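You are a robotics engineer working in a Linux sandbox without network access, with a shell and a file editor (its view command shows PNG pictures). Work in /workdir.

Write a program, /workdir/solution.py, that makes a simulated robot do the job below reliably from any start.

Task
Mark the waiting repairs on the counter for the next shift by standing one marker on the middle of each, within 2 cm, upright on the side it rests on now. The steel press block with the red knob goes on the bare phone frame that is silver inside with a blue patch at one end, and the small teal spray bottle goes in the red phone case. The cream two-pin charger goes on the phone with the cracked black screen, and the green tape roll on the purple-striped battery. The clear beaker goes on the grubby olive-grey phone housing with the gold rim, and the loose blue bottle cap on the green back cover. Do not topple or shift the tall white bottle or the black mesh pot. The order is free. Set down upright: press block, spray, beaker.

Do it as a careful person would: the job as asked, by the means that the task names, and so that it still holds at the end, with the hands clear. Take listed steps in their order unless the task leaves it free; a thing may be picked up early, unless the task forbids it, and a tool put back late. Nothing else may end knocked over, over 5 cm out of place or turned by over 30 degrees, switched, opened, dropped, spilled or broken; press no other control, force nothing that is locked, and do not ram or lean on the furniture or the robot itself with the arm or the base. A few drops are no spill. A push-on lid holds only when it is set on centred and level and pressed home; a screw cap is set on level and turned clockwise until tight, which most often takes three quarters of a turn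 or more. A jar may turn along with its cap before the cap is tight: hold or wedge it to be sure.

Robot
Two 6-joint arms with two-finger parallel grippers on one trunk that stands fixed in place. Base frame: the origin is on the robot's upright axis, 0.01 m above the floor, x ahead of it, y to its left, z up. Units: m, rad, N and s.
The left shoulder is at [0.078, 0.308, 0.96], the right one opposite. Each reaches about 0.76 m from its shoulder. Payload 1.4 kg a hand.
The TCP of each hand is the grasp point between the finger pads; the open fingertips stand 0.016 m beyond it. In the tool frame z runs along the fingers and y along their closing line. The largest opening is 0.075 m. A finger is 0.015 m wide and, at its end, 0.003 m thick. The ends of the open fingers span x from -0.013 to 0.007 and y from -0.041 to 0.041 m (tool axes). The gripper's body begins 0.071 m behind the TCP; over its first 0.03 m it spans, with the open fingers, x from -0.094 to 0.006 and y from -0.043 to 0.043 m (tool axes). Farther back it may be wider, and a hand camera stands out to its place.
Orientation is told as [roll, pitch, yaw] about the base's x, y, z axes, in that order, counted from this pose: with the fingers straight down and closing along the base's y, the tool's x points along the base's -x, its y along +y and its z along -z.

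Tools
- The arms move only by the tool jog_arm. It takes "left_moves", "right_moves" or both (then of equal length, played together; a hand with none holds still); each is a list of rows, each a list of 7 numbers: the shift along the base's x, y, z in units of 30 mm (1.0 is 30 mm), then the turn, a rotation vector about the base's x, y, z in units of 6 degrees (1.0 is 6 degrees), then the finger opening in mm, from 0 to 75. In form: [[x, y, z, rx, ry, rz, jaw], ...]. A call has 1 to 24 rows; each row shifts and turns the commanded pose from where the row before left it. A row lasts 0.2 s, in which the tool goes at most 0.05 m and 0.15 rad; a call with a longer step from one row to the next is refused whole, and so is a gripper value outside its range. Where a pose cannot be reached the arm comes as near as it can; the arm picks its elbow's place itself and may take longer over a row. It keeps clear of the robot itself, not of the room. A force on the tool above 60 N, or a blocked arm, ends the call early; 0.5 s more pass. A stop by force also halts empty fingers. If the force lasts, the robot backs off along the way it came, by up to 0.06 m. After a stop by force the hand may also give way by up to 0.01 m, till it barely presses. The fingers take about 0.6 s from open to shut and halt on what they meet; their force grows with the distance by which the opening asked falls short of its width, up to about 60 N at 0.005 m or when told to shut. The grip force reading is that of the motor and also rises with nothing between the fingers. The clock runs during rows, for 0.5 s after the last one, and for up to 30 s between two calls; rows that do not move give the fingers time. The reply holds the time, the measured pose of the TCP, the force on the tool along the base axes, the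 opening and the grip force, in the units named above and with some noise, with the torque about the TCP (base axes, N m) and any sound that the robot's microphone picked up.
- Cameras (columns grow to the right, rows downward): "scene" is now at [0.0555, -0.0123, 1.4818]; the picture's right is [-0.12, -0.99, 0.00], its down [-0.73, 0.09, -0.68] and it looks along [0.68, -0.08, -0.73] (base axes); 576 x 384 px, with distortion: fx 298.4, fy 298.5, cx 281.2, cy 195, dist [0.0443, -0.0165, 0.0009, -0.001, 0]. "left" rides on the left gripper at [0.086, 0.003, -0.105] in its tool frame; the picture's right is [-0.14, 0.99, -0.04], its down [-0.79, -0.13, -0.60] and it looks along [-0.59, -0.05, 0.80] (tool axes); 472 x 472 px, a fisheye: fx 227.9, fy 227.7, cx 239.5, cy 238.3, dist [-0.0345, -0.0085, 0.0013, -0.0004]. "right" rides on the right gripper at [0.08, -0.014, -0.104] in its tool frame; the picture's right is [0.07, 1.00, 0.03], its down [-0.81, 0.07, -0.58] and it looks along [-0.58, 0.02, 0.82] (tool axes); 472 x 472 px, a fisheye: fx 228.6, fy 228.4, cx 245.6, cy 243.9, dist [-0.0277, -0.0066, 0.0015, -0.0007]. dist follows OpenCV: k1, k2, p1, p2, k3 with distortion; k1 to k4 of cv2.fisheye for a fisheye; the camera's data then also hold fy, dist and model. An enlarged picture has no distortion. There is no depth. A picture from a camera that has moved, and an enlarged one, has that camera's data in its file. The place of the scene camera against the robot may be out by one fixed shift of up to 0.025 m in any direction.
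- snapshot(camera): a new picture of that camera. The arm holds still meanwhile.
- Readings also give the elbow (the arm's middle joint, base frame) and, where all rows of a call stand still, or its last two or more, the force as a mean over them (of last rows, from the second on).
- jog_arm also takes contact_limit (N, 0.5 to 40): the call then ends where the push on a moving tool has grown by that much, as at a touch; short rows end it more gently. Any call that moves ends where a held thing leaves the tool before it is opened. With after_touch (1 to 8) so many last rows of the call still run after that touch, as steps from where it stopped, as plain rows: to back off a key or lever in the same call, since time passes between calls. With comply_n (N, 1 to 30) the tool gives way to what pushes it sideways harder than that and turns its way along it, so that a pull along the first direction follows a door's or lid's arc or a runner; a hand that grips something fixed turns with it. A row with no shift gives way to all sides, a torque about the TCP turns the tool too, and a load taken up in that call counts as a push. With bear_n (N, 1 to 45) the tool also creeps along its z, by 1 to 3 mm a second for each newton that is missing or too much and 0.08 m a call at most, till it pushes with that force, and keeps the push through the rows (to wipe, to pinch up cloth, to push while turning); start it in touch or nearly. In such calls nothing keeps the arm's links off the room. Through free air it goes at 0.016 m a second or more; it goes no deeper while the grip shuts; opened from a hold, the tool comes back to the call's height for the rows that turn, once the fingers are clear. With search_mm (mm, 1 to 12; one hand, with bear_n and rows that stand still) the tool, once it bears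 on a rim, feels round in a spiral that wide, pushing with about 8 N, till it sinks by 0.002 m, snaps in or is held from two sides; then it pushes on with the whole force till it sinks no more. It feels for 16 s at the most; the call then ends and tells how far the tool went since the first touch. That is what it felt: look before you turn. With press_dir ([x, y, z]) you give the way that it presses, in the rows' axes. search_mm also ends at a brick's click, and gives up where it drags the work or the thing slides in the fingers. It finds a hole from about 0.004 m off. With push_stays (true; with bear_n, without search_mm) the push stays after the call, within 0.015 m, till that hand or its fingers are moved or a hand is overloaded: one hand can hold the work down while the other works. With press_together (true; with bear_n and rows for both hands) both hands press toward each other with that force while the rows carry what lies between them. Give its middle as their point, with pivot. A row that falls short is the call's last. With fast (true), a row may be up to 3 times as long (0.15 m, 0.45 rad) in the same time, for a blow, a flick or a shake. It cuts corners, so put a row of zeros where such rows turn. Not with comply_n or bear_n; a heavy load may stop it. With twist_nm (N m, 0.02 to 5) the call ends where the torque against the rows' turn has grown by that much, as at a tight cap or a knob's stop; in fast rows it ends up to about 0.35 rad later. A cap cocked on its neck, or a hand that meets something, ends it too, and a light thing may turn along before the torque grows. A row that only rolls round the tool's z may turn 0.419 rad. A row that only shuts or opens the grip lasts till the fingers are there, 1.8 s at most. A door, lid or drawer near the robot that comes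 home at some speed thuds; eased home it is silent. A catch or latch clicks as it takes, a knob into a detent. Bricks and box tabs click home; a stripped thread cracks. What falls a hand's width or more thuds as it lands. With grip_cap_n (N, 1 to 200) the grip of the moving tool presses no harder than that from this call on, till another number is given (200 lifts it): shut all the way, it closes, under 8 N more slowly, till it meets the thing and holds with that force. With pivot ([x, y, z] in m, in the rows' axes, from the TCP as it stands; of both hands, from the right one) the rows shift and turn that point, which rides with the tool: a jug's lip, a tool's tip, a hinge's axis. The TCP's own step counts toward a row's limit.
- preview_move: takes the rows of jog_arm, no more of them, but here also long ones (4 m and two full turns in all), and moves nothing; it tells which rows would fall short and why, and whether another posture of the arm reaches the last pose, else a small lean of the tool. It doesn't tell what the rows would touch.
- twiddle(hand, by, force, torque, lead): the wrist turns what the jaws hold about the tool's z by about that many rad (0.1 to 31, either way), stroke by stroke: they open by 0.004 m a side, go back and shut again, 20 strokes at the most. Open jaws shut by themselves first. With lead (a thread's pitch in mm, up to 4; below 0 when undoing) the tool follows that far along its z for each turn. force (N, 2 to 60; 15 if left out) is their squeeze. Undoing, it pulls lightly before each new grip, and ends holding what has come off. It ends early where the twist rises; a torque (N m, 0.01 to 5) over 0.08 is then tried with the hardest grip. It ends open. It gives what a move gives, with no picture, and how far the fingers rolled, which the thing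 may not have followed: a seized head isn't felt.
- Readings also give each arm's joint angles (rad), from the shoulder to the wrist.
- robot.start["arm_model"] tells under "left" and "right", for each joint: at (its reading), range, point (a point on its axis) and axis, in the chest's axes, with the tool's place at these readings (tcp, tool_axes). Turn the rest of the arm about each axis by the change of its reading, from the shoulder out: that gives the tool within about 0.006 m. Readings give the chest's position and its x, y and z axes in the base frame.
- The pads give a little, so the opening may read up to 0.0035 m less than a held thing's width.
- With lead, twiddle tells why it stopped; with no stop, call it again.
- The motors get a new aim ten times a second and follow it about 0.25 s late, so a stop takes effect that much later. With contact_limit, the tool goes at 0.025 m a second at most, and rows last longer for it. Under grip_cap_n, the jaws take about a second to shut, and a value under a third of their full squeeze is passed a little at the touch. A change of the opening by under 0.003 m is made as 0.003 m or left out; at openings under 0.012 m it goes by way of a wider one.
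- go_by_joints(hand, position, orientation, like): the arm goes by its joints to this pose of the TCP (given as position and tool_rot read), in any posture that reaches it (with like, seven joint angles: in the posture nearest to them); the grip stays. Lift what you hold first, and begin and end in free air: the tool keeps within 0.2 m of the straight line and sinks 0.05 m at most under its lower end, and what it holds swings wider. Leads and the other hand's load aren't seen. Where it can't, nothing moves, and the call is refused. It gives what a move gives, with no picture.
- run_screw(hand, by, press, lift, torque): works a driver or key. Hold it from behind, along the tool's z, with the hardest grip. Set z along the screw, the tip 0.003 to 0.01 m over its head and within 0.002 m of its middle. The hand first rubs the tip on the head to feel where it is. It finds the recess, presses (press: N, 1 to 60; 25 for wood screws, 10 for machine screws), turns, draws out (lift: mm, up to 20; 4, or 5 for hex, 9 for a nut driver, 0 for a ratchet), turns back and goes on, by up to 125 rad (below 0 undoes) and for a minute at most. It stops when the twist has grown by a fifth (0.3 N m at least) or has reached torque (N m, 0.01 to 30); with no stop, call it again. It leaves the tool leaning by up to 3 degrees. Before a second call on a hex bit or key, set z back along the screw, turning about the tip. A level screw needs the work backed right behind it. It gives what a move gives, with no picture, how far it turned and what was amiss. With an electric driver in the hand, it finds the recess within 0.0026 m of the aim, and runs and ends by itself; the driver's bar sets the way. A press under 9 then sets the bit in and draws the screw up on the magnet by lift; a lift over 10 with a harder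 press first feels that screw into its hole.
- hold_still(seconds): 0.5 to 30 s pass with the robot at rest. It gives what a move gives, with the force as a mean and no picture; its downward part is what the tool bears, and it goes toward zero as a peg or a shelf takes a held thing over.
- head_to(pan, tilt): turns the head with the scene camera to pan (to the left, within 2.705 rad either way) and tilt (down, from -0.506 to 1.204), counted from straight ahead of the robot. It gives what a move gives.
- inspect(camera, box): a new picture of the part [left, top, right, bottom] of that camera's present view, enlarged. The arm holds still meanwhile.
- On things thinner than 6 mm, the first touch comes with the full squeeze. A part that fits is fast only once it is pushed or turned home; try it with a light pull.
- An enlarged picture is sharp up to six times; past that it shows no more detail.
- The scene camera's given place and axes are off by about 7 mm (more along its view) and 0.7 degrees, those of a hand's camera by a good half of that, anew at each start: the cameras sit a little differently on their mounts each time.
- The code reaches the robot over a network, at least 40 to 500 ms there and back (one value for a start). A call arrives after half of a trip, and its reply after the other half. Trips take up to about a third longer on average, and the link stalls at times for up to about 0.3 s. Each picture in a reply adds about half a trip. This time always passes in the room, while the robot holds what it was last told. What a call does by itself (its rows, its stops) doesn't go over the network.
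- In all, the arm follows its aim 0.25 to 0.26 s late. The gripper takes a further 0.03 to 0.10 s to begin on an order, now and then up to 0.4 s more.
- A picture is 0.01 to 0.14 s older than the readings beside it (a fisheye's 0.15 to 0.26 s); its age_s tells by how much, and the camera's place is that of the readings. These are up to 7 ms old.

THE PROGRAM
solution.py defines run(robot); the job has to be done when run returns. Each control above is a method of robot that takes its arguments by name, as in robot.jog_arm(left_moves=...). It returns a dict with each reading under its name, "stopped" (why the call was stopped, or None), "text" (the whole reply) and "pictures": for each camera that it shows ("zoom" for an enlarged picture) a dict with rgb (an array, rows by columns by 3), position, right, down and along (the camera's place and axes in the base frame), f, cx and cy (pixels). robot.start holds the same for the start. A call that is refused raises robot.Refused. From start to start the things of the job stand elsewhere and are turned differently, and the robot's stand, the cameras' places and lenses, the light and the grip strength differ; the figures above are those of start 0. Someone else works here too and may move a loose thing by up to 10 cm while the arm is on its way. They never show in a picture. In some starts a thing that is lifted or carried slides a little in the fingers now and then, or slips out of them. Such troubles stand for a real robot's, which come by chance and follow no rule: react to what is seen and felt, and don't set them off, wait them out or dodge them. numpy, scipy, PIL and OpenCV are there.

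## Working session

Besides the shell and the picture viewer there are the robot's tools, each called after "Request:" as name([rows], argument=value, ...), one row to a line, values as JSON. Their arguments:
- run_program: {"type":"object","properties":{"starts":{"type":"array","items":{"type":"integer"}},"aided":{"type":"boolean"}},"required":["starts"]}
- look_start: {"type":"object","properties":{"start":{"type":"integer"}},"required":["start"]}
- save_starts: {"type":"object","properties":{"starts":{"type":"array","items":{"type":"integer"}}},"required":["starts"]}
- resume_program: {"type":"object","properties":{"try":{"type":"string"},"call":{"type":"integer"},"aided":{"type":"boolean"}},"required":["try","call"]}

Start 0 reads:
t: 0.0
left_position: [0.2875, 0.4226, 0.9996]
left_tool_rot: [0.01, 0.007, 0.001]
left_wrist_force: [0.5, 0.8, 0.0]
left_torque: [0.02, -0.02, 0.0]
left_gripper_width: 0.0751
left_grip_force: 0.0
left_joint angles: [-0.417, 0.101, 0.0, 1.642, 1.4, 1.583, -0.415]
left_elbow: [0.103, 0.319, 1.2229]
right_position: [0.3154, -0.2362, 1.0017]
right_tool_rot: [0.007, 0.0, 0.001]
right_wrist_force: [0.2, 0.7, 0.0]
right_torque: [0.0, -0.01, 0.04]
right_gripper_width: 0.0751
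right_grip_force: 0.1
right_joint angles: [0.206, 0.129, 0.0, 1.6, 1.408, 1.564, 0.206]
right_elbow: [0.113, -0.2889, 1.222]
chest position: [0.0, 0.0, 0.9598]
chest axes: [[1.0, 0.0002, 0.0], [-0.0002, 1.0, 0.0], [0.0, 0.0, 1.0]]
head pan, tilt: [-0.12, 0.822]
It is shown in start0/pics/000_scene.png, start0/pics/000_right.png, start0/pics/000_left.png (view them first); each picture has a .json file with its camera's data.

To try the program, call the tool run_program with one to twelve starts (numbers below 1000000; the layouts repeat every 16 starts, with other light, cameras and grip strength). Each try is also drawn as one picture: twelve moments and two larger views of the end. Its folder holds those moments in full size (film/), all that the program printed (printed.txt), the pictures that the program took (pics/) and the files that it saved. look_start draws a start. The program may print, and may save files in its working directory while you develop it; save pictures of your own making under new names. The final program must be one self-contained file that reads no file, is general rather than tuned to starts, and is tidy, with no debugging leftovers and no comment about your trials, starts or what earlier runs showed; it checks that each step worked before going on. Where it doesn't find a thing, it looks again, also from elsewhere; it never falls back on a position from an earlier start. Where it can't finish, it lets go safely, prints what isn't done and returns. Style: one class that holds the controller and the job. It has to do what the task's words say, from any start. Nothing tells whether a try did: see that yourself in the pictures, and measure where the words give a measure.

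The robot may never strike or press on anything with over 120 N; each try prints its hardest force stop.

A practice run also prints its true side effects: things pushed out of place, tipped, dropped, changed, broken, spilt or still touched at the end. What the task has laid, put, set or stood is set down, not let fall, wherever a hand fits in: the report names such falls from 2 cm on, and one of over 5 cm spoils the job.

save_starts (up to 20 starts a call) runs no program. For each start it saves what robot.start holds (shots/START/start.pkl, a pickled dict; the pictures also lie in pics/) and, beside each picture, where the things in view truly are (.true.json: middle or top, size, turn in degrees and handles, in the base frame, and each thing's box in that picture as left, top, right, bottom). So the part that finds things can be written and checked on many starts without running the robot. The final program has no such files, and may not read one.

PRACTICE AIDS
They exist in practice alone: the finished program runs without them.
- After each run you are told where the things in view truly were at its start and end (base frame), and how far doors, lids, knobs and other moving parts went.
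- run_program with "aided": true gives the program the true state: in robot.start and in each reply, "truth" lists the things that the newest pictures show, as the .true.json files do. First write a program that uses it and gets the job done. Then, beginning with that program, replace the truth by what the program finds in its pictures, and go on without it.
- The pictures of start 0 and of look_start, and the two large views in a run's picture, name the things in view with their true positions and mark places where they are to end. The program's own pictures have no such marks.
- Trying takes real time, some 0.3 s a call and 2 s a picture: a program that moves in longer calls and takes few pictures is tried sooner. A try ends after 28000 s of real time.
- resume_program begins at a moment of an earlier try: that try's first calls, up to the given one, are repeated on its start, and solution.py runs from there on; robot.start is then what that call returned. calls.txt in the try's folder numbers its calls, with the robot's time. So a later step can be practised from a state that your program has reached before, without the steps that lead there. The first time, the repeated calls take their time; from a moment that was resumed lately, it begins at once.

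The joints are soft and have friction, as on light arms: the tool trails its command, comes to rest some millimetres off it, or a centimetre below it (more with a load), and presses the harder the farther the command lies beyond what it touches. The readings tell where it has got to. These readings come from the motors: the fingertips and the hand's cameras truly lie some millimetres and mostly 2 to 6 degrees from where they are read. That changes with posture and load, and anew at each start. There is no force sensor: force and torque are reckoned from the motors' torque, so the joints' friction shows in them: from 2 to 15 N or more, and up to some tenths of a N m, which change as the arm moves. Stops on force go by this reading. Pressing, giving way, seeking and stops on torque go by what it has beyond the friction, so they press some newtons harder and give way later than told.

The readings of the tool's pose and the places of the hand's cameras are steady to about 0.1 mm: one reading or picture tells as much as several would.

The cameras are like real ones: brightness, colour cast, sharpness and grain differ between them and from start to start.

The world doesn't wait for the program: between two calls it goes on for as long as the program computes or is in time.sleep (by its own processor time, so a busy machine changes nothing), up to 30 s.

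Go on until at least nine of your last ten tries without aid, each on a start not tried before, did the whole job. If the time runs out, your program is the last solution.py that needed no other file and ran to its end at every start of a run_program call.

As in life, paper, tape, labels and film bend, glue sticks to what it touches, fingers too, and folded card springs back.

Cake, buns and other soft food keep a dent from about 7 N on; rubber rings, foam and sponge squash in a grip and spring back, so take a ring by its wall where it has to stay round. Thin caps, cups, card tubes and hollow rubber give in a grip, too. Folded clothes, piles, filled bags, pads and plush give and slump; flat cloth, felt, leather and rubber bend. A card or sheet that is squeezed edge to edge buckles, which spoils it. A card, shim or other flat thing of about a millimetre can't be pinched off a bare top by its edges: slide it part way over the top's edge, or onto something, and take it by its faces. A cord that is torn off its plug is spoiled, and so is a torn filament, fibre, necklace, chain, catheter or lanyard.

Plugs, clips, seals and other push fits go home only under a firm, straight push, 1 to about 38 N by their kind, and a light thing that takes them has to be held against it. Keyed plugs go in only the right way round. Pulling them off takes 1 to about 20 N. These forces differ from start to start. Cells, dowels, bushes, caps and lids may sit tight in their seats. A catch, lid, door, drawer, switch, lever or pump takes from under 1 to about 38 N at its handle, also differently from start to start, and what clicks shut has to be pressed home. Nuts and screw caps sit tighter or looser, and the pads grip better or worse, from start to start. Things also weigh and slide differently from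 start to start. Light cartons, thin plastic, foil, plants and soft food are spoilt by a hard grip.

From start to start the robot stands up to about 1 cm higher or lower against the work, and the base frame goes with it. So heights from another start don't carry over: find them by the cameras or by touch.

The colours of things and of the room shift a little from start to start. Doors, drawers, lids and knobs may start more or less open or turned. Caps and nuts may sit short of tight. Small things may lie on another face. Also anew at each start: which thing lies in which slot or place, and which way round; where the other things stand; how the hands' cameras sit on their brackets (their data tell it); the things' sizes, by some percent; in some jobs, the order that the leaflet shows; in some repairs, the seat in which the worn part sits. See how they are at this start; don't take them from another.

```bash
cd /workdir && ls -laR . | head -50 && cat start0/pics/*.json; nproc; free -g; python3 -c "import cv2, scipy, numpy; print(cv2.__version__, scipy.__version__, numpy.__version__)"; pip list 2>/dev/null
```

```text
.:
total 16
drwxr-xr-x  4 agent agent 4096 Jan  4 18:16 .
drwxr-xr-x 22 root  root  4096 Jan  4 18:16 ..
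drwxr-xr-x  2 agent agent 4096 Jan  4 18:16 pics
drwxr-xr-x  3 agent agent 4096 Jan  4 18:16 start0

./pics:
total 8
drwxr-xr-x 2 agent agent 4096 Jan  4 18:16 .
drwxr-xr-x 4 agent agent 4096 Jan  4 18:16 ..

./start0:
total 12
drwxr-xr-x 3 agent agent 4096 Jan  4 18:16 .
drwxr-xr-x 4 agent agent 4096 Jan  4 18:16 ..
drwxr-xr-x 2 agent agent 4096 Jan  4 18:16 pics

./start0/pics:
total 1024
drwxr-xr-x 2 agent agent   4096 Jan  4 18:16 .
drwxr-xr-x 3 agent agent   4096 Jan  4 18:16 ..
-rw-r--r-- 1 agent agent    276 Jan  1  1970 000_left.json
-rw-r--r-- 1 agent agent 338230 Jan  1  1970 000_left.png
-rw-r--r-- 1 agent agent    276 Jan  1  1970 000_right.json
-rw-r--r-- 1 agent agent 325229 Jan  1  1970 000_right.png
-rw-r--r-- 1 agent agent    273 Jan  1  1970 000_scene.json
-rw-r--r-- 1 agent agent 357350 Jan  1  1970 000_scene.png
{"position": [0.2021, 0.4242, 1.1057], "right": [0.1393, 0.9892, 0.0467], "down": [0.7954, -0.1399, 0.5897], "along": [0.5898, -0.045, -0.8063], "f": 227.9, "cx": 239.5, "cy": 238.3, "fy": 227.7, "dist": [-0.0345, -0.0085, 0.0013, -0.0004], "model": "fisheye", "age_s": 0.245}{"position": [0.236, -0.2513, 1.1046], "right": [-0.0751, 0.997, -0.0189], "down": [0.8127, 0.0722, 0.5782], "along": [0.5778, 0.0281, -0.8157], "f": 228.6, "cx": 245.6, "cy": 243.9, "fy": 228.4, "dist": [-0.0277, -0.0066, 0.0015, -0.0007], "model": "fisheye", "age_s": 0.223}{"position": [0.0555, -0.0123, 1.4818], "right": [-0.12, -0.9928, 0.0], "down": [-0.727, 0.0879, -0.681], "along": [0.6761, -0.0817, -0.7323], "f": 298.4, "cx": 281.2, "cy": 195.0, "fy": 298.5, "dist": [0.0443, -0.0165, 0.0009, -0.001, 0], "model": "radial", "age_s": 0.12}2
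               total        used        free      shared  buff/cache   available
Mem:               3           0           3           0           0           3
Swap:              0           0           0
4.12.0 1.16.1 2.3.5
```

View /workdir/start0/pics/000_scene.png

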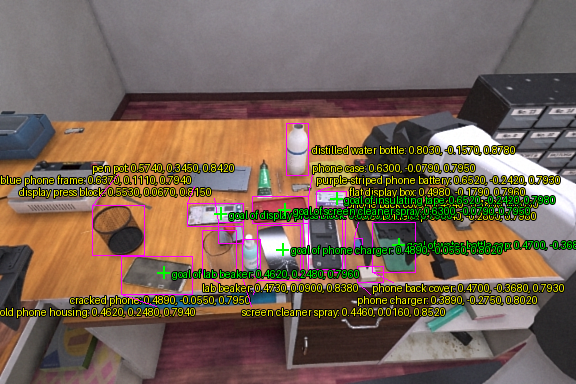

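View /workdir/start0/pics/000_right.png

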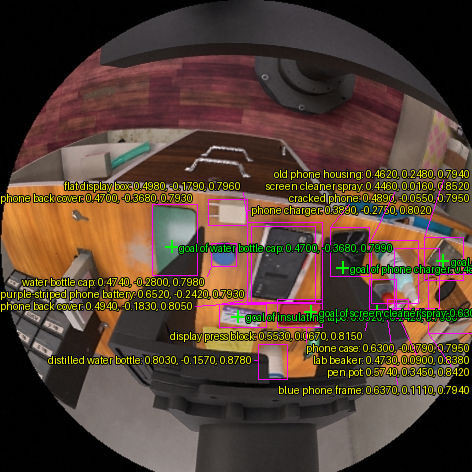

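View /workdir/start0/pics/000_left.png

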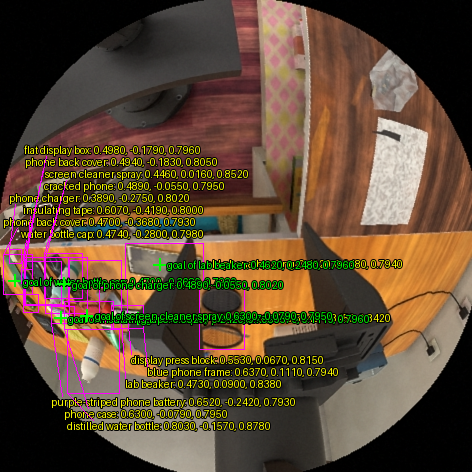

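Request:
save_starts(starts=[0,1,2,3,4,5,6,7,8,9,10,11,12,13,14,15,16,17,18,19])

```text
shots/0: start.pkl, pics/000_scene.true.json, pics/000_right.true.json, pics/000_left.true.json
shots/1: start.pkl, pics/000_scene.true.json, pics/000_right.true.json, pics/000_left.true.json
shots/2: start.pkl, pics/000_scene.true.json, pics/000_right.true.json, pics/000_left.true.json
shots/3: start.pkl, pics/000_scene.true.json, pics/000_right.true.json, pics/000_left.true.json
shots/4: start.pkl, pics/000_scene.true.json, pics/000_right.true.json, pics/000_left.true.json
shots/5: start.pkl, pics/000_scene.true.json, pics/000_right.true.json, pics/000_left.true.json
shots/6: start.pkl, pics/000_scene.true.json, pics/000_right.true.json, pics/000_left.true.json
shots/7: start.pkl, pics/000_scene.true.json, pics/000_right.true.json, pics/000_left.true.json
shots/8: start.pkl, pics/000_scene.true.json, pics/000_right.true.json, pics/000_left.true.json
shots/9: start.pkl, pics/000_scene.true.json, pics/000_right.true.json, pics/000_left.true.json
shots/10: start.pkl, pics/000_scene.true.json, pics/000_right.true.json, pics/000_left.true.json
shots/11: start.pkl, pics/000_scene.true.json, pics/000_right.true.json, pics/000_left.true.json
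shots/12: start.pkl, pics/000_scene.true.json, pics/000_right.true.json, pics/000_left.true.json
shots/13: start.pkl, pics/000_scene.true.json, pics/000_right.true.json, pics/000_left.true.json
shots/14: start.pkl, pics/000_scene.true.json, pics/000_right.true.json, pics/000_left.true.json
shots/15: start.pkl, pics/000_scene.true.json, pics/000_right.true.json, pics/000_left.true.json
shots/16: start.pkl, pics/000_scene.true.json, pics/000_right.true.json, pics/000_left.true.json
shots/17: start.pkl, pics/000_scene.true.json, pics/000_right.true.json, pics/000_left.true.json
shots/18: start.pkl, pics/000_scene.true.json, pics/000_right.true.json, pics/000_left.true.json
shots/19: start.pkl, pics/000_scene.true.json, pics/000_right.true.json, pics/000_left.true.json
```

View /workdir/dev/m0.png

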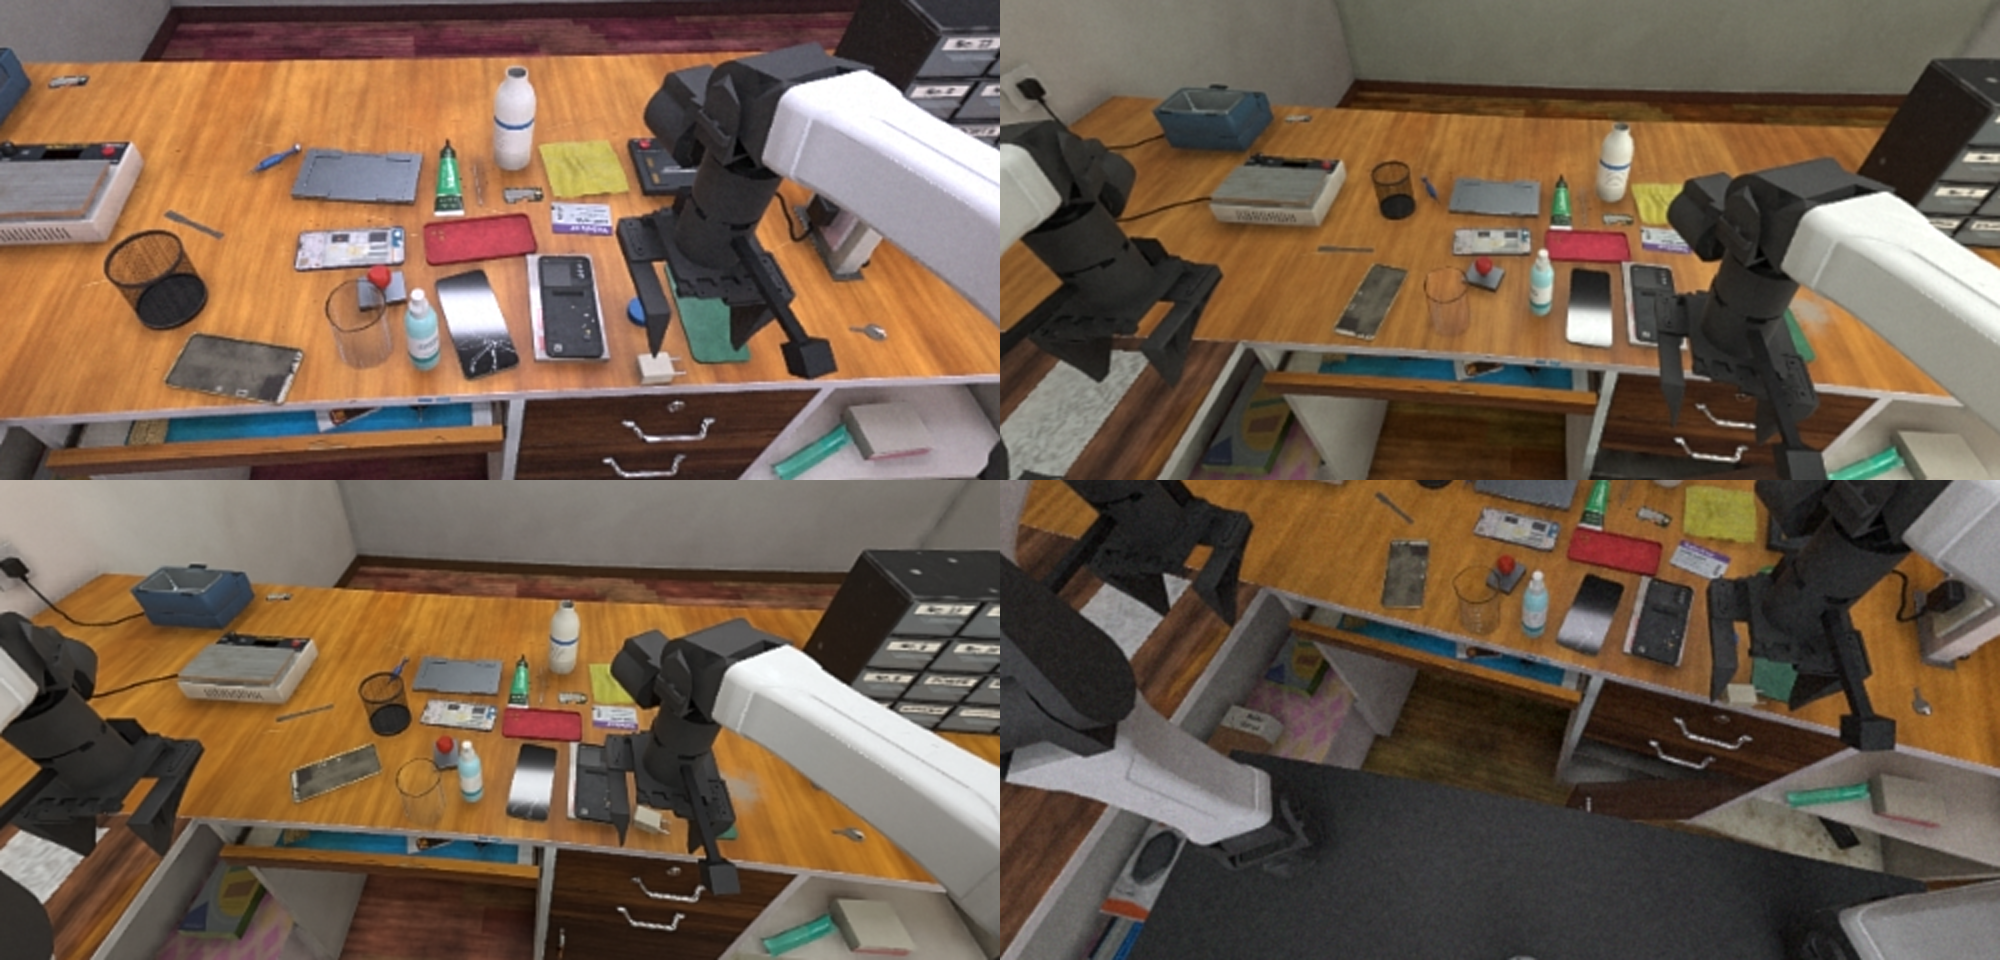

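```bash
cd /workdir && cat > dev/stats.py <<'E'
import json,glob,pickle,numpy as np,collections,sys
T=collections.defaultdict(dict)
S=sorted(int(p.split('/')[1]) for p in glob.glob('shots/*'))
for s in S:
    for c in ['scene','left','right']:
        for t in json.load(open(f'shots/{s}/pics/000_{c}.true.json'))['things']:
            n=t['name']
            if n=='phone back cover' and t['tilt']>90: n+='X'
            T[n][s]=t
for n in T:
    print(n)
    print('  '+' | '.join(f"{s}:{t['centre'][0]:.2f},{t['centre'][1]:.2f},{t['yaw']:.0f}"+(f",T{t['tilt']}" if t['tilt'] else '') for s,t in T[n].items()))
    sz=np.array([t['size'] for t in T[n].values()]); print('   size',sz.min(0),sz.max(0), 'foot',min(t['foot_top_z'][0] for t in T[n].values()),max(t['foot_top_z'][0] for t in T[n].values()))
for s in S:
    d=pickle.load(open(f'shots/{s}/start.pkl','rb'))
    print(s,d['left_position'],d['right_position'],d['head pan, tilt'],d['chest position'],d['pictures']['scene']['f'],d['pictures']['scene']['position'])
E
python3 dev/stats.py
```

```text
display press block
  0:0.55,0.07,-86 | 1:0.62,0.13,-103 | 2:0.55,0.17,-166 | 3:0.56,0.13,160 | 4:0.57,0.25,-67 | 5:0.62,0.14,101 | 6:0.56,0.17,135 | 7:0.54,0.24,66 | 8:0.53,0.17,-162 | 9:0.55,0.12,96 | 10:0.54,0.22,-111 | 11:0.56,0.09,-10 | 12:0.57,0.14,-93 | 13:0.59,0.13,128 | 14:0.54,0.14,-118 | 15:0.59,0.20,92 | 16:0.55,0.07,-86 | 17:0.62,0.13,-103 | 18:0.55,0.17,-166 | 19:0.56,0.13,160
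   size [0.064 0.048 0.05 ] [0.064 0.048 0.05 ] foot 0.79 0.81
blue phone frame
  0:0.64,0.11,-3 | 1:0.71,0.13,8 | 2:0.66,0.16,-5 | 3:0.67,0.13,-7 | 4:0.71,0.25,3 | 5:0.75,0.18,-10 | 6:0.66,0.16,13 | 7:0.64,0.27,14 | 8:0.63,0.17,12 | 9:0.65,0.15,169 | 10:0.63,0.21,7 | 11:0.66,0.12,2 | 12:0.65,0.18,2 | 13:0.69,0.15,-8 | 14:0.64,0.11,-9 | 15:0.67,0.17,-9 | 16:0.64,0.11,-3 | 17:0.71,0.13,8 | 18:0.66,0.16,-5 | 19:0.67,0.13,-7
   size [0.071 0.156 0.008] [0.071 0.156 0.008] foot 0.79 0.81
water bottle cap
  0:0.47,-0.28,-132 | 1:0.59,-0.26,-64 | 2:0.50,-0.21,-97 | 3:0.49,-0.24,-149 | 4:0.58,-0.16,-49 | 5:0.53,-0.21,-65 | 6:0.50,-0.21,-64 | 7:0.54,-0.13,-62 | 8:0.51,-0.21,-92 | 9:0.52,-0.27,-50 | 10:0.51,-0.17,-72 | 11:0.52,-0.27,-35 | 12:0.50,-0.19,-126 | 13:0.50,-0.21,-79 | 14:0.47,-0.26,-61 | 15:0.51,-0.21,-69 | 16:0.47,-0.28,-132 | 17:0.59,-0.26,-64 | 18:0.50,-0.21,-97 | 19:0.49,-0.24,-149
   size [0.039 0.039 0.016] [0.039 0.039 0.016] foot 0.79 0.81
phone back cover
  0:0.47,-0.37,-95 | 1:0.60,-0.36,-82 | 2:0.50,-0.30,-87 | 3:0.47,-0.33,-98 | 4:0.59,-0.26,-91 | 5:0.53,-0.29,-77 | 6:0.51,-0.31,-90 | 7:0.55,-0.21,-80 | 8:0.52,-0.30,-95 | 9:0.53,-0.35,-92 | 10:0.53,-0.26,-83 | 11:0.53,-0.36,-76 | 12:0.52,-0.29,-95 | 13:0.49,-0.31,-91 | 14:0.45,-0.34,-92 | 15:0.51,-0.28,-75 | 16:0.47,-0.37,-95 | 17:0.60,-0.36,-82 | 18:0.50,-0.30,-87 | 19:0.47,-0.33,-98
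   size [0.075 0.16  0.006] [0.075 0.16  0.006] foot 0.79 0.81
insulating tape
  0:0.61,-0.42,8 | 1:0.74,-0.38,74 | 2:0.64,-0.27,-112 | 3:0.61,-0.32,114 | 4:0.74,-0.22,28 | 5:0.69,-0.31,-89 | 6:0.65,-0.34,153 | 7:0.70,-0.25,155 | 8:0.67,-0.29,88 | 9:0.67,-0.34,164 | 10:0.66,-0.29,-80 | 11:0.66,-0.37,159 | 12:0.66,-0.30,164 | 13:0.62,-0.36,-104 | 14:0.61,-0.35,-139 | 15:0.66,-0.25,36 | 16:0.61,-0.42,8 | 17:0.74,-0.38,74 | 18:0.64,-0.27,-112 | 19:0.61,-0.32,114
   size [0.062 0.062 0.019] [0.062 0.062 0.019] foot 0.79 0.81
purple-striped phone battery
  0:0.65,-0.24,-10 | 1:0.76,-0.21,0 | 2:0.67,-0.17,-2 | 3:0.65,-0.21,160 | 4:0.74,-0.10,6 | 5:0.71,-0.19,86 | 6:0.68,-0.17,1 | 7:0.70,-0.06,19 | 8:0.66,-0.16,-171 | 9:0.68,-0.23,84 | 10:0.68,-0.12,5 | 11:0.69,-0.23,16 | 12:0.67,-0.16,-2 | 13:0.67,-0.20,-20 | 14:0.64,-0.22,2 | 15:0.68,-0.16,-7 | 16:0.65,-0.24,-10 | 17:0.76,-0.21,0 | 18:0.67,-0.17,-2 | 19:0.65,-0.21,160
   size [0.062 0.092 0.005] [0.062 0.092 0.005] foot 0.79 0.81
phone charger
  0:0.39,-0.28,-91 | 1:0.53,-0.27,-91 | 2:0.43,-0.20,-110 | 3:0.39,-0.27,-83 | 4:0.52,-0.17,-79 | 5:0.45,-0.24,-112 | 6:0.44,-0.21,-79 | 7:0.46,-0.13,-93 | 8:0.41,-0.23,-95 | 9:0.44,-0.27,-86 | 10:0.44,-0.18,-85 | 11:0.47,-0.27,-85 | 12:0.43,-0.21,-70 | 13:0.42,-0.22,-102 | 14:0.40,-0.26,-103 | 15:0.45,-0.22,-91 | 16:0.39,-0.28,-91 | 17:0.53,-0.27,-91 | 18:0.43,-0.20,-110 | 19:0.39,-0.27,-83
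   size [0.057 0.03  0.024] [0.057 0.03  0.024] foot 0.79 0.81
cracked phone
  0:0.49,-0.06,-80 | 1:0.58,-0.07,-91 | 2:0.51,0.00,-97 | 3:0.50,-0.03,-103 | 4:0.56,0.05,-76 | 5:0.56,-0.00,-100 | 6:0.52,-0.02,-95 | 7:0.52,0.08,-92 | 8:0.50,-0.00,-84 | 9:0.52,-0.06,-95 | 10:0.50,0.04,-90 | 11:0.52,-0.06,-92 | 12:0.50,0.00,-86 | 13:0.52,-0.01,-97 | 14:0.47,-0.04,85 | 15:0.52,0.01,-86 | 16:0.49,-0.06,-80 | 17:0.58,-0.07,-91 | 18:0.51,0.00,-97 | 19:0.50,-0.03,-103
   size [0.074 0.159 0.008] [0.074 0.159 0.008] foot 0.79 0.81
screen cleaner spray
  0:0.45,0.02,116 | 1:0.57,0.02,31 | 2:0.47,0.11,6 | 3:0.46,0.07,-55 | 4:0.49,0.11,-9 | 5:0.52,0.10,142 | 6:0.49,0.07,-88 | 7:0.48,0.16,-118 | 8:0.48,0.07,116 | 9:0.48,0.05,17 | 10:0.44,0.14,30 | 11:0.48,0.03,29 | 12:0.51,0.10,-85 | 13:0.46,0.09,162 | 14:0.44,0.06,2 | 15:0.47,0.09,-132 | 16:0.45,0.02,116 | 17:0.57,0.02,31 | 18:0.47,0.11,6 | 19:0.46,0.07,-55
   size [0.037 0.037 0.123] [0.037 0.037 0.123] foot 0.79 0.81
phone case
  0:0.63,-0.08,1 | 1:0.72,-0.06,5 | 2:0.64,-0.01,-2 | 3:0.65,-0.06,-6 | 4:0.71,0.04,5 | 5:0.70,-0.03,2 | 6:0.66,-0.03,-2 | 7:0.66,0.08,5 | 8:0.64,-0.01,12 | 9:0.66,-0.07,0 | 10:0.64,0.03,3 | 11:0.66,-0.08,9 | 12:0.65,-0.00,9 | 13:0.67,-0.05,-4 | 14:0.63,-0.08,1 | 15:0.67,-0.01,-2 | 16:0.63,-0.08,1 | 17:0.72,-0.06,5 | 18:0.64,-0.01,-2 | 19:0.65,-0.06,-6
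   size [0.079 0.164 0.01 ] [0.079 0.164 0.01 ] foot 0.79 0.81
lab beaker
  0:0.47,0.09,-23 | 1:0.52,0.17,-115 | 2:0.44,0.19,9 | 3:0.46,0.16,-87 | 4:0.49,0.21,86 | 5:0.53,0.17,-175 | 6:0.47,0.16,-90 | 7:0.43,0.23,27 | 8:0.42,0.16,7 | 9:0.46,0.14,-73 | 10:0.43,0.27,-160 | 11:0.46,0.11,-66 | 12:0.45,0.20,37 | 13:0.48,0.20,-163 | 14:0.45,0.13,-127 | 15:0.49,0.19,13 | 16:0.47,0.09,-23 | 17:0.52,0.17,-115 | 18:0.44,0.19,9 | 19:0.46,0.16,-87
   size [0.075 0.071 0.095] [0.075 0.071 0.095] foot 0.79 0.81
old phone housing
  0:0.46,0.25,-17 | 1:0.54,0.32,-96 | 2:0.51,0.37,-152 | 3:0.53,0.31,100 | 4:0.49,0.38,43 | 5:0.59,0.33,-4 | 6:0.56,0.38,-107 | 7:0.46,0.47,-36 | 8:0.43,0.35,-180 | 9:0.47,0.29,178 | 10:0.44,0.42,-73 | 11:0.56,0.26,84 | 12:0.59,0.37,-103 | 13:0.51,0.29,105 | 14:0.58,0.32,178 | 15:0.48,0.39,-145 | 16:0.46,0.25,-17 | 17:0.54,0.32,-96 | 18:0.51,0.37,-152 | 19:0.53,0.31,100
   size [0.075 0.153 0.007] [0.075 0.153 0.007] foot 0.79 0.81
distilled water bottle
  0:0.80,-0.16,-151 | 1:0.90,-0.11,-47 | 2:0.84,-0.06,-111 | 3:0.86,-0.14,-90 | 4:0.94,0.01,-138 | 5:0.85,-0.09,-169 | 6:0.85,-0.07,-96 | 7:0.81,0.05,-2 | 8:0.82,-0.03,-84 | 9:0.84,-0.11,-130 | 10:0.81,-0.01,-61 | 11:0.85,-0.12,55 | 12:0.84,-0.05,29 | 13:0.84,-0.11,73 | 14:0.77,-0.13,-152 | 15:0.87,-0.06,117 | 16:0.80,-0.16,-151 | 17:0.90,-0.11,-47 | 18:0.84,-0.06,-111 | 19:0.86,-0.14,-90
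   size [0.064 0.062 0.175] [0.064 0.062 0.175] foot 0.79 0.81
pen pot
  0:0.57,0.34,15 | 1:0.78,0.35,153 | 2:0.64,0.30,-54 | 3:0.79,0.32,116 | 4:0.75,0.48,-67 | 5:0.81,0.43,-64 | 6:0.78,0.42,-15 | 7:0.70,0.50,-78 | 8:0.67,0.41,9 | 9:0.74,0.35,28 | 10:0.61,0.36,-177 | 11:0.59,0.37,-123 | 12:0.79,0.40,10 | 13:0.65,0.32,106 | 14:0.74,0.38,51 | 15:0.66,0.33,-18 | 16:0.57,0.34,15 | 17:0.78,0.35,153 | 18:0.64,0.30,-54 | 19:0.79,0.32,116
   size [0.076 0.076 0.093] [0.086 0.086 0.105] foot 0.79 0.81
phone back coverX
  0:0.49,-0.18,82,T180 | 2:0.51,-0.11,85,T180 | 3:0.50,-0.14,81,T180 | 6:0.52,-0.12,84,T180 | 7:0.54,-0.03,92,T180 | 10:0.52,-0.08,90,T180 | 12:0.52,-0.11,86,T180 | 13:0.52,-0.13,81,T180 | 14:0.48,-0.17,83,T180 | 16:0.49,-0.18,82,T180 | 18:0.51,-0.11,85,T180 | 19:0.50,-0.14,81,T180
   size [0.075 0.16  0.006] [0.075 0.16  0.006] foot 0.802 0.821
flat display box
  0:0.50,-0.18,-97 | 2:0.51,-0.11,-94 | 3:0.51,-0.14,-98 | 6:0.52,-0.12,-95 | 12:0.52,-0.10,-93 | 14:0.49,-0.17,-96 | 16:0.50,-0.18,-97 | 18:0.51,-0.11,-94 | 19:0.51,-0.14,-98
   size [0.088 0.162 0.011] [0.095 0.171 0.012] foot 0.79 0.81
square brass spacer
  1:0.16,0.59,-7 | 4:0.13,0.68,-5 | 5:0.26,0.71,-16 | 11:0.14,0.61,-10 | 15:0.17,0.69,-12 | 17:0.16,0.59,-7
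   size [0.026 0.005 0.005] [0.029 0.006 0.006] foot 0.791 0.802
display flex cable
  1:0.23,0.64,-87 | 17:0.23,0.64,-87
   size [0.083 0.018 0.001] [0.083 0.018 0.001] foot 0.8 0.8
spray buttonTraceback (most recent call last):
  File "/workdir/dev/stats.py", line 12, in <module>
    print('  '+' | '.join(f"{s}:{t['centre'][0]:.2f},{t['centre'][1]:.2f},{t['yaw']:.0f}"+(f",T{t['tilt']}" if t['tilt'] else '') for s,t in T[n].items()))
               ~~~~~~~~~~^^^^^^^^^^^^^^^^^^^^^^^^^^^^^^^^^^^^^^^^^^^^^^^^^^^^^^^^^^^^^^^^^^^^^^^^^^^^^^^^^^^^^^^^^^^^^^^^^^^^^^^^^^^^^^^^^^^^^^^^^^^^^^^^^
  File "/workdir/dev/stats.py", line 12, in <genexpr>
    print('  '+' | '.join(f"{s}:{t['centre'][0]:.2f},{t['centre'][1]:.2f},{t['yaw']:.0f}"+(f",T{t['tilt']}" if t['tilt'] else '') for s,t in T[n].items()))
                                                                           ~^^^^^^^
KeyError: 'yaw'
```

```bash
cd /workdir && sed -i "s/            T\[n\]\[s\]=t/            if 'yaw' in t: T[n][s]=t\n            else: print(s,t)/" dev/stats.py && python3 dev/stats.py | grep -v "^  " | cut -c1-250 | tail -60
cat > solution.py <<'E'
import numpy as np, pickle
def run(robot):
    log=[]
    def rec(name,r):
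        print(name, r['text'][:1500]); print([k for k in r], {c:{a:(b if a!='rgb' else b.shape) for a,b in p.items()} for c,p in r.get('pictures',{}).items()}); log.append((name,r)); return r
    print([a for a in dir(robot) if not a.startswith('_')])
    rec('goL',robot.go_by_joints(hand='left',position=[0.17,0.54,1.05],orientation=[0,0,1.1]))
    rec('goR',robot.go_by_joints(hand='right',position=[0.17,-0.54,1.05],orientation=[0,0,-1.1]))
    rec('head',robot.head_to(pan=0.0,tilt=0.9))
    rec('snap',robot.snapshot(camera='scene'))
    for b in ([96,120,288,248],[288,120,480,248],[192,120,384,248],[200,160,296,224],[200,160,296,256],[0,0,576,384]):
        rec('insp',robot.inspect(camera='scene',box=b))
    for pan in (1.0,-1.0):
        rec('head',robot.head_to(pan=pan,tilt=0.7))
        rec('snap',robot.snapshot(camera='scene'))
    rec('head',robot.head_to(pan=0.0,tilt=0.9))
    rec('goR',robot.go_by_joints(hand='right',position=[0.5,-0.15,0.98],orientation=[0,-0.5,0.3]))
    rec('jog',robot.jog_arm(right_moves=[[0,0,0,0,0,0,75]]*2))
    rec('jog',robot.jog_arm(right_moves=[[0,0,-0.5,0,0,0,75]]*2))
    rec('jog',robot.jog_arm(right_moves=[[0,0,0,0,0,0,0]]*2))
    rec('snap',robot.snapshot(camera='right'))
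    rec('insp',robot.inspect(camera='right',box=[120,160,360,400]))
    rec('snap',robot.snapshot(camera='scene'))
    rec('prev',robot.preview_move(right_moves=[[10,0,0,0,0,0,0]]))
    pickle.dump(log,open('log.pkl','wb'))
E
```

```text
7 {'name': 'spray button', 'centre': [0.479, 0.16, 0.935], 'moves': 'slides', 'axis': [0.0, 0.0, -1.0], 'now': -0.0, 'shut_open': [0.0, 0.005], 'box': [313, 196, 318, 202]}
7 {'name': 'spray button', 'centre': [0.479, 0.16, 0.935], 'moves': 'slides', 'axis': [0.0, 0.0, -1.0], 'now': -0.0, 'shut_open': [0.0, 0.005], 'box': [77, 307, 88, 319]}
7 {'name': 'spray button', 'centre': [0.479, 0.16, 0.935], 'moves': 'slides', 'axis': [0.0, 0.0, -1.0], 'now': -0.0, 'shut_open': [0.0, 0.005]}
8 {'name': 'spray button', 'centre': [0.478, 0.068, 0.933], 'moves': 'slides', 'axis': [0.0, 0.0, -1.0], 'now': -0.0, 'shut_open': [0.0, 0.005], 'box': [240, 197, 246, 204]}
8 {'name': 'spray button', 'centre': [0.478, 0.068, 0.933], 'moves': 'slides', 'axis': [0.0, 0.0, -1.0], 'now': -0.0, 'shut_open': [0.0, 0.005], 'box': [31, 287, 41, 301]}
8 {'name': 'spray button', 'centre': [0.478, 0.068, 0.933], 'moves': 'slides', 'axis': [0.0, 0.0, -1.0], 'now': -0.0, 'shut_open': [0.0, 0.005]}
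9 {'name': 'spray button', 'centre': [0.476, 0.05, 0.942], 'moves': 'slides', 'axis': [0.0, 0.0, -1.0], 'now': -0.0, 'shut_open': [0.0, 0.005], 'box': [284, 246, 289, 253]}
9 {'name': 'spray button', 'centre': [0.476, 0.05, 0.942], 'moves': 'slides', 'axis': [0.0, 0.0, -1.0], 'now': -0.0, 'shut_open': [0.0, 0.005], 'box': [28, 319, 40, 334]}
9 {'name': 'spray button', 'centre': [0.476, 0.05, 0.942], 'moves': 'slides', 'axis': [0.0, 0.0, -1.0], 'now': -0.0, 'shut_open': [0.0, 0.005], 'box': [337, 295, 348, 309]}
10 {'name': 'spray button', 'centre': [0.438, 0.135, 0.935], 'moves': 'slides', 'axis': [0.0, 0.0, -1.0], 'now': -0.0, 'shut_open': [0.0, 0.005], 'box': [284, 130, 290, 139]}
10 {'name': 'spray button', 'centre': [0.438, 0.135, 0.935], 'moves': 'slides', 'axis': [0.0, 0.0, -1.0], 'now': -0.0, 'shut_open': [0.0, 0.005], 'box': [89, 306, 99, 318]}
10 {'name': 'spray button', 'centre': [0.438, 0.135, 0.935], 'moves': 'slides', 'axis': [0.0, 0.0, -1.0], 'now': -0.0, 'shut_open': [0.0, 0.005]}
11 {'name': 'spray button', 'centre': [0.478, 0.027, 0.934], 'moves': 'slides', 'axis': [0.0, 0.0, -1.0], 'now': -0.0, 'shut_open': [0.0, 0.005], 'box': [257, 204, 263, 211]}
11 {'name': 'spray button', 'centre': [0.478, 0.027, 0.934], 'moves': 'slides', 'axis': [0.0, 0.0, -1.0], 'now': -0.0, 'shut_open': [0.0, 0.005], 'box': [40, 304, 50, 316]}
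11 {'name': 'spray button', 'centre': [0.478, 0.027, 0.934], 'moves': 'slides', 'axis': [0.0, 0.0, -1.0], 'now': -0.0, 'shut_open': [0.0, 0.005]}
13 {'name': 'spray button', 'centre': [0.456, 0.09, 0.94], 'moves': 'slides', 'axis': [0.0, 0.0, -1.0], 'now': -0.0, 'shut_open': [0.0, 0.005], 'box': [254, 180, 261, 189]}
13 {'name': 'spray button', 'centre': [0.456, 0.09, 0.94], 'moves': 'slides', 'axis': [0.0, 0.0, -1.0], 'now': -0.0, 'shut_open': [0.0, 0.005], 'box': [49, 307, 60, 321]}
13 {'name': 'spray button', 'centre': [0.456, 0.09, 0.94], 'moves': 'slides', 'axis': [0.0, 0.0, -1.0], 'now': -0.0, 'shut_open': [0.0, 0.005], 'box': [352, 277, 364, 289]}
15 {'name': 'spray button', 'centre': [0.471, 0.093, 0.926], 'moves': 'slides', 'axis': [0.0, 0.0, -1.0], 'now': -0.0, 'shut_open': [0.0, 0.005], 'box': [278, 188, 285, 197]}
15 {'name': 'spray button', 'centre': [0.471, 0.093, 0.926], 'moves': 'slides', 'axis': [0.0, 0.0, -1.0], 'now': -0.0, 'shut_open': [0.0, 0.005], 'box': [64, 292, 74, 303]}
15 {'name': 'spray button', 'centre': [0.471, 0.093, 0.926], 'moves': 'slides', 'axis': [0.0, 0.0, -1.0], 'now': -0.0, 'shut_open': [0.0, 0.005]}
display press block
blue phone frame
water bottle cap
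phone back cover
insulating tape
purple-striped phone battery
phone charger
cracked phone
screen cleaner spray
phone case
lab beaker
old phone housing
distilled water bottle
pen pot
phone back coverX
flat display box
square brass spacer
display flex cable
camera module
0 [0.2875, 0.4226, 0.9996] [0.3154, -0.2362, 1.0017] [-0.12, 0.822] [0.0, 0.0, 0.9598] 298.4 [ 0.0555 -0.0123  1.4818]
1 [0.2799, 0.4388, 1.0091] [0.3, -0.1563, 1.0144] [0.136, 0.73] [0.0, -0.0001, 0.9601] 233.4 [0.0614 0.0147 1.4915]
2 [0.2649, 0.4567, 1.0142] [0.2977, -0.1474, 1.0163] [0.059, 0.745] [0.0001, -0.0001, 0.9601] 217.9 [0.0613 0.0063 1.4899]
3 [0.278, 0.4411, 1.0187] [0.2802, -0.1828, 1.0208] [0.187, 1.105] [0.0001, -0.0001, 0.96] 224.4 [0.0304 0.0145 1.4563]
4 [0.2514, 0.4717, 1.0088] [0.3014, -0.1398, 1.0105] [0.389, 0.902] [0.0001, 0.0002, 0.96] 230.2 [0.0428 0.0364 1.4738]
5 [0.2697, 0.4523, 1.0105] [0.2558, -0.0969, 1.0131] [-0.033, 0.771] [-0.0002, 0.0, 0.96] 235.4 [ 0.0597 -0.0035  1.4872]
6 [0.2706, 0.4513, 1.0099] [0.2947, -0.1542, 1.0135] [-0.061, 0.78] [-0.0001, 0.0001, 0.9601] 282.1 [ 0.059  -0.0064  1.4862]
7 [0.2435, 0.4849, 1.0101] [0.2668, -0.0531, 1.0117] [0.419, 0.845] [-0.0, -0.0, 0.9601] 222.3 [0.0458 0.0408 1.4796]
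8 [0.2685, 0.4533, 1.0064] [0.3037, -0.1344, 1.0094] [-0.112, 0.894] [-0.0, -0.0, 0.96] 246.8 [ 0.05   -0.0107  1.4746]
9 [0.2807, 0.4362, 1.0156] [0.2933, -0.1573, 1.0182] [0.007, 0.726] [0.0002, 0.0001, 0.96] 235.4 [6.280e-02 9.000e-04 1.492e+00]
10 [0.2555, 0.4749, 1.0105] [0.2606, -0.0813, 1.0111] [0.208, 1.047] [-0.0001, 0.0001, 0.9598] 298.6 [0.0354 0.0171 1.4608]
11 [0.2848, 0.4303, 1.0084] [0.2874, -0.1667, 1.032] [-0.094, 0.86] [-0.0, -0.0002, 0.9601] 268.1 [ 0.0528 -0.0092  1.4778]
12 [0.2667, 0.4593, 1.0054] [0.3041, -0.1356, 1.0066] [0.093, 1.002] [0.0002, -0.0, 0.9601] 273.3 [0.041  0.0081 1.4647]
13 [0.2743, 0.4474, 1.013] [0.2982, -0.1578, 1.0191] [0.066, 0.955] [0.0, 0.0002, 0.9601] 288.7 [0.0453 0.0061 1.4689]
14 [0.2814, 0.4368, 1.0119] [0.3203, -0.2287, 1.016] [-0.108, 1.023] [-0.0, 0.0002, 0.96] 273.4 [ 0.039  -0.0092  1.4629]
15 [0.2594, 0.4679, 0.9996] [0.2621, -0.0775, 1.002] [0.22, 0.939] [0.0, -0.0001, 0.9599] 293.4 [0.0447 0.0203 1.4704]
16 [0.2871, 0.4223, 0.9996] [0.3161, -0.2351, 1.0014] [0.089, 1.056] [0.0, 0.0001, 0.96] 250.3 [0.0361 0.0072 1.4601]
17 [0.2802, 0.4388, 1.0094] [0.2946, -0.1651, 1.0139] [0.031, 0.958] [0.0001, -0.0001, 0.96] 217.8 [0.0452 0.0029 1.4685]
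18 [0.2679, 0.4597, 1.0153] [0.2935, -0.1557, 1.0164] [0.063, 0.894] [-0.0001, -0.0001, 0.9601] 287.8 [0.0505 0.0062 1.4748]
19 [0.2771, 0.4408, 1.019] [0.2828, -0.1759, 1.0208] [-0.093, 0.84] [0.0001, 0.0001, 0.9601] 276.7 [ 0.0545 -0.0093  1.4801]
```

Request:
run_program(starts=[0], aided=true)

```text
start 0: the program crashed; ended at 0 s after 1 calls; force stops 0; side effects: none; picture: runs/002_start0/film.png
truly, at the start (base frame, m): display press block middle [0.553, 0.067, 0.815], turned -86.0 degrees; blue phone frame middle [0.637, 0.111, 0.794], turned -3.0 degrees; water bottle cap middle [0.474, -0.28, 0.798], turned -132.0 degrees; phone back cover middle [0.47, -0.368, 0.793], turned -95.0 degrees; insulating tape middle [0.607, -0.419, 0.8], turned 8.0 degrees; purple-striped phone battery middle [0.652, -0.242, 0.793], turned -10.0 degrees; phone charger middle [0.389, -0.275, 0.802], turned -91.0 degrees; cracked phone middle [0.489, -0.055, 0.795], turned -80.0 degrees; screen cleaner spray middle [0.446, 0.016, 0.852], turned 116.0 degrees; phone case middle [0.63, -0.079, 0.795], turned 1.0 degrees; lab beaker middle [0.473, 0.09, 0.838], turned -23.0 degrees; old phone housing middle [0.462, 0.248, 0.794], turned -17.0 degrees; distilled water bottle middle [0.803, -0.157, 0.878], turned -151.0 degrees; pen pot middle [0.574, 0.345, 0.842], turned 15.0 degrees; phone back cover middle [0.494, -0.183, 0.805], turned 82.0 degrees; flat display box middle [0.498, -0.179, 0.796], turned -97.0 degrees
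truly, at the end (base frame, m): display press block middle [0.553, 0.067, 0.815], turned -86.0 degrees; blue phone frame middle [0.637, 0.111, 0.794], turned -3.0 degrees; water bottle cap middle [0.474, -0.28, 0.798], turned -132.0 degrees; phone back cover middle [0.47, -0.368, 0.793], turned -95.0 degrees; insulating tape middle [0.607, -0.419, 0.8], turned 8.0 degrees; purple-striped phone battery middle [0.652, -0.242, 0.793], turned -10.0 degrees; phone charger middle [0.389, -0.275, 0.802], turned -91.0 degrees; cracked phone middle [0.489, -0.055, 0.795], turned -80.0 degrees; screen cleaner spray middle [0.446, 0.016, 0.852], turned 116.0 degrees; phone case middle [0.63, -0.079, 0.795], turned 1.0 degrees; lab beaker middle [0.473, 0.09, 0.838], turned -23.0 degrees; old phone housing middle [0.462, 0.248, 0.794], turned -17.0 degrees; distilled water bottle middle [0.803, -0.157, 0.878], turned -151.0 degrees; pen pot middle [0.574, 0.345, 0.842], turned 15.0 degrees; phone back cover middle [0.494, -0.183, 0.805], turned 82.0 degrees; flat display box middle [0.498, -0.179, 0.796], turned -97.0 degrees
['Refused', 'start']
Traceback (most recent call last):
  File "solution.py", line 7, in run
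    rec('goL',robot.go_by_joints(hand='left',position=[0.17,0.54,1.05],orientation=[0,0,1.1]))
              ~~~~~~~~~~~~~~~~~~^^^^^^^^^^^^^^^^^^^^^^^^^^^^^^^^^^^^^^^^^^^^^^^^^^^^^^^^^^^^^
Refused: it found no way there; nothing moved
```

```bash
cd /workdir && cat > dev/kin.py <<'E'
import numpy as np,pickle
from scipy.spatial.transform import Rotation as Rot
def fk_model(m,q):
    R=np.eye(3);t=np.zeros(3);out=[]
    for i in range(7):
        a=np.array(m['axis'][i]);p=np.array(m['point'][i])
        out.append((R@p+t,R@a))
        if not a.any(): continue
        Ri=Rot.from_rotvec(a/np.linalg.norm(a)*(q[i]-m['at'][i])).as_matrix()
        t=t+R@(p-Ri@p);R=R@Ri
    return R@np.array(m['tcp'])+t,R@np.array(m['tool_axes']).T,out
if __name__=='__main__':
    np.set_printoptions(precision=4,suppress=True)
    for s in (0,5):
      d=pickle.load(open(f'shots/{s}/start.pkl','rb'))
      for h in ('left','right'):
        p,R,o=fk_model(d['arm_model'][h],[0,0,0,np.pi/2,0,np.pi/2,0])
        print(h,p,R.ravel());[print('  ',a,b) for a,b in o]
E
python3 dev/kin.py
```

```text
left [0.5654 0.3    0.28  ] [ 0.0001  0.0002  1.     -0.0001  1.     -0.0001 -1.     -0.0001  0.0001]
   [ 0.06    0.3    -0.0409] [ 0.  0. -1.]
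   [0.08 0.3  0.  ] [0.0001 1.     0.    ]
   [0.08 0.3  0.  ] [0. 0. 0.]
   [0.08  0.3   0.264] [ 0.0001  1.     -0.    ]
   [0.325 0.3   0.324] [0.0001 1.     0.    ]
   [0.399  0.2999 0.3635] [-0.0001  0.      1.    ]
   [0.4343 0.3    0.3239] [-1.      0.0001 -0.0001]
right [ 0.5654 -0.3001  0.2799] [-0.0001  0.0001  1.     -0.0002  1.     -0.0001 -1.     -0.0002 -0.0001]
   [ 0.06   -0.3    -0.0409] [0. 0. 1.]
   [ 0.08 -0.3   0.  ] [0.0001 1.     0.    ]
   [ 0.08 -0.3   0.  ] [0. 0. 0.]
   [ 0.0801 -0.3     0.264 ] [ 0.0001  1.     -0.    ]
   [ 0.3251 -0.3     0.324 ] [ 0.0001  1.     -0.    ]
   [ 0.3991 -0.3     0.3634] [-0.0001  0.     -1.    ]
   [ 0.4344 -0.3     0.324 ] [ 1.     -0.0001 -0.0001]
left [0.5653 0.3    0.28  ] [-0.0001 -0.0001  1.     -0.0001  1.      0.0001 -1.     -0.0001 -0.    ]
   [ 0.06    0.3    -0.0409] [ 0.  0. -1.]
   [0.08 0.3  0.  ] [-0.0001  1.0001  0.    ]
   [0.08 0.3  0.  ] [0. 0. 0.]
   [0.08  0.3   0.264] [-0.0001  1.0001  0.    ]
   [0.325  0.2999 0.324 ] [-0.0001  1.0001  0.    ]
   [0.3991 0.3    0.3635] [0.0001 0.0001 1.    ]
   [0.4343 0.3001 0.324 ] [-1.     -0.0001  0.    ]
right [ 0.5654 -0.2999  0.28  ] [ 0.     -0.0001  1.     -0.0001  1.      0.0001 -1.     -0.0001  0.    ]
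   [ 0.06   -0.3    -0.0409] [0. 0. 1.]
   [ 0.08   -0.2999  0.    ] [-0.  1.  0.]
   [ 0.08   -0.2999  0.    ] [0. 0. 0.]
   [ 0.08   -0.2999  0.264 ] [-0.  1. -0.]
   [ 0.325  -0.3     0.3241] [-0.  1. -0.]
   [ 0.3991 -0.3     0.3636] [ 0.0001  0.     -1.    ]
   [ 0.4343 -0.3     0.324 ] [1.     0.0001 0.    ]
```

```bash
cd /workdir && sed -i 's/0.54,1.05\]/0.54,1.01]/' solution.py && cat solution.py | head -12
```

```text
import numpy as np, pickle
def run(robot):
    log=[]
    def rec(name,r):
        print(name, r['text'][:1500]); print([k for k in r], {c:{a:(b if a!='rgb' else b.shape) for a,b in p.items()} for c,p in r.get('pictures',{}).items()}); log.append((name,r)); return r
    print([a for a in dir(robot) if not a.startswith('_')])
    rec('goL',robot.go_by_joints(hand='left',position=[0.17,0.54,1.01],orientation=[0,0,1.1]))
    rec('goR',robot.go_by_joints(hand='right',position=[0.17,-0.54,1.01],orientation=[0,0,-1.1]))
    rec('head',robot.head_to(pan=0.0,tilt=0.9))
    rec('snap',robot.snapshot(camera='scene'))
    for b in ([96,120,288,248],[288,120,480,248],[192,120,384,248],[200,160,296,224],[200,160,296,256],[0,0,576,384]):
        rec('insp',robot.inspect(camera='scene',box=b))
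```

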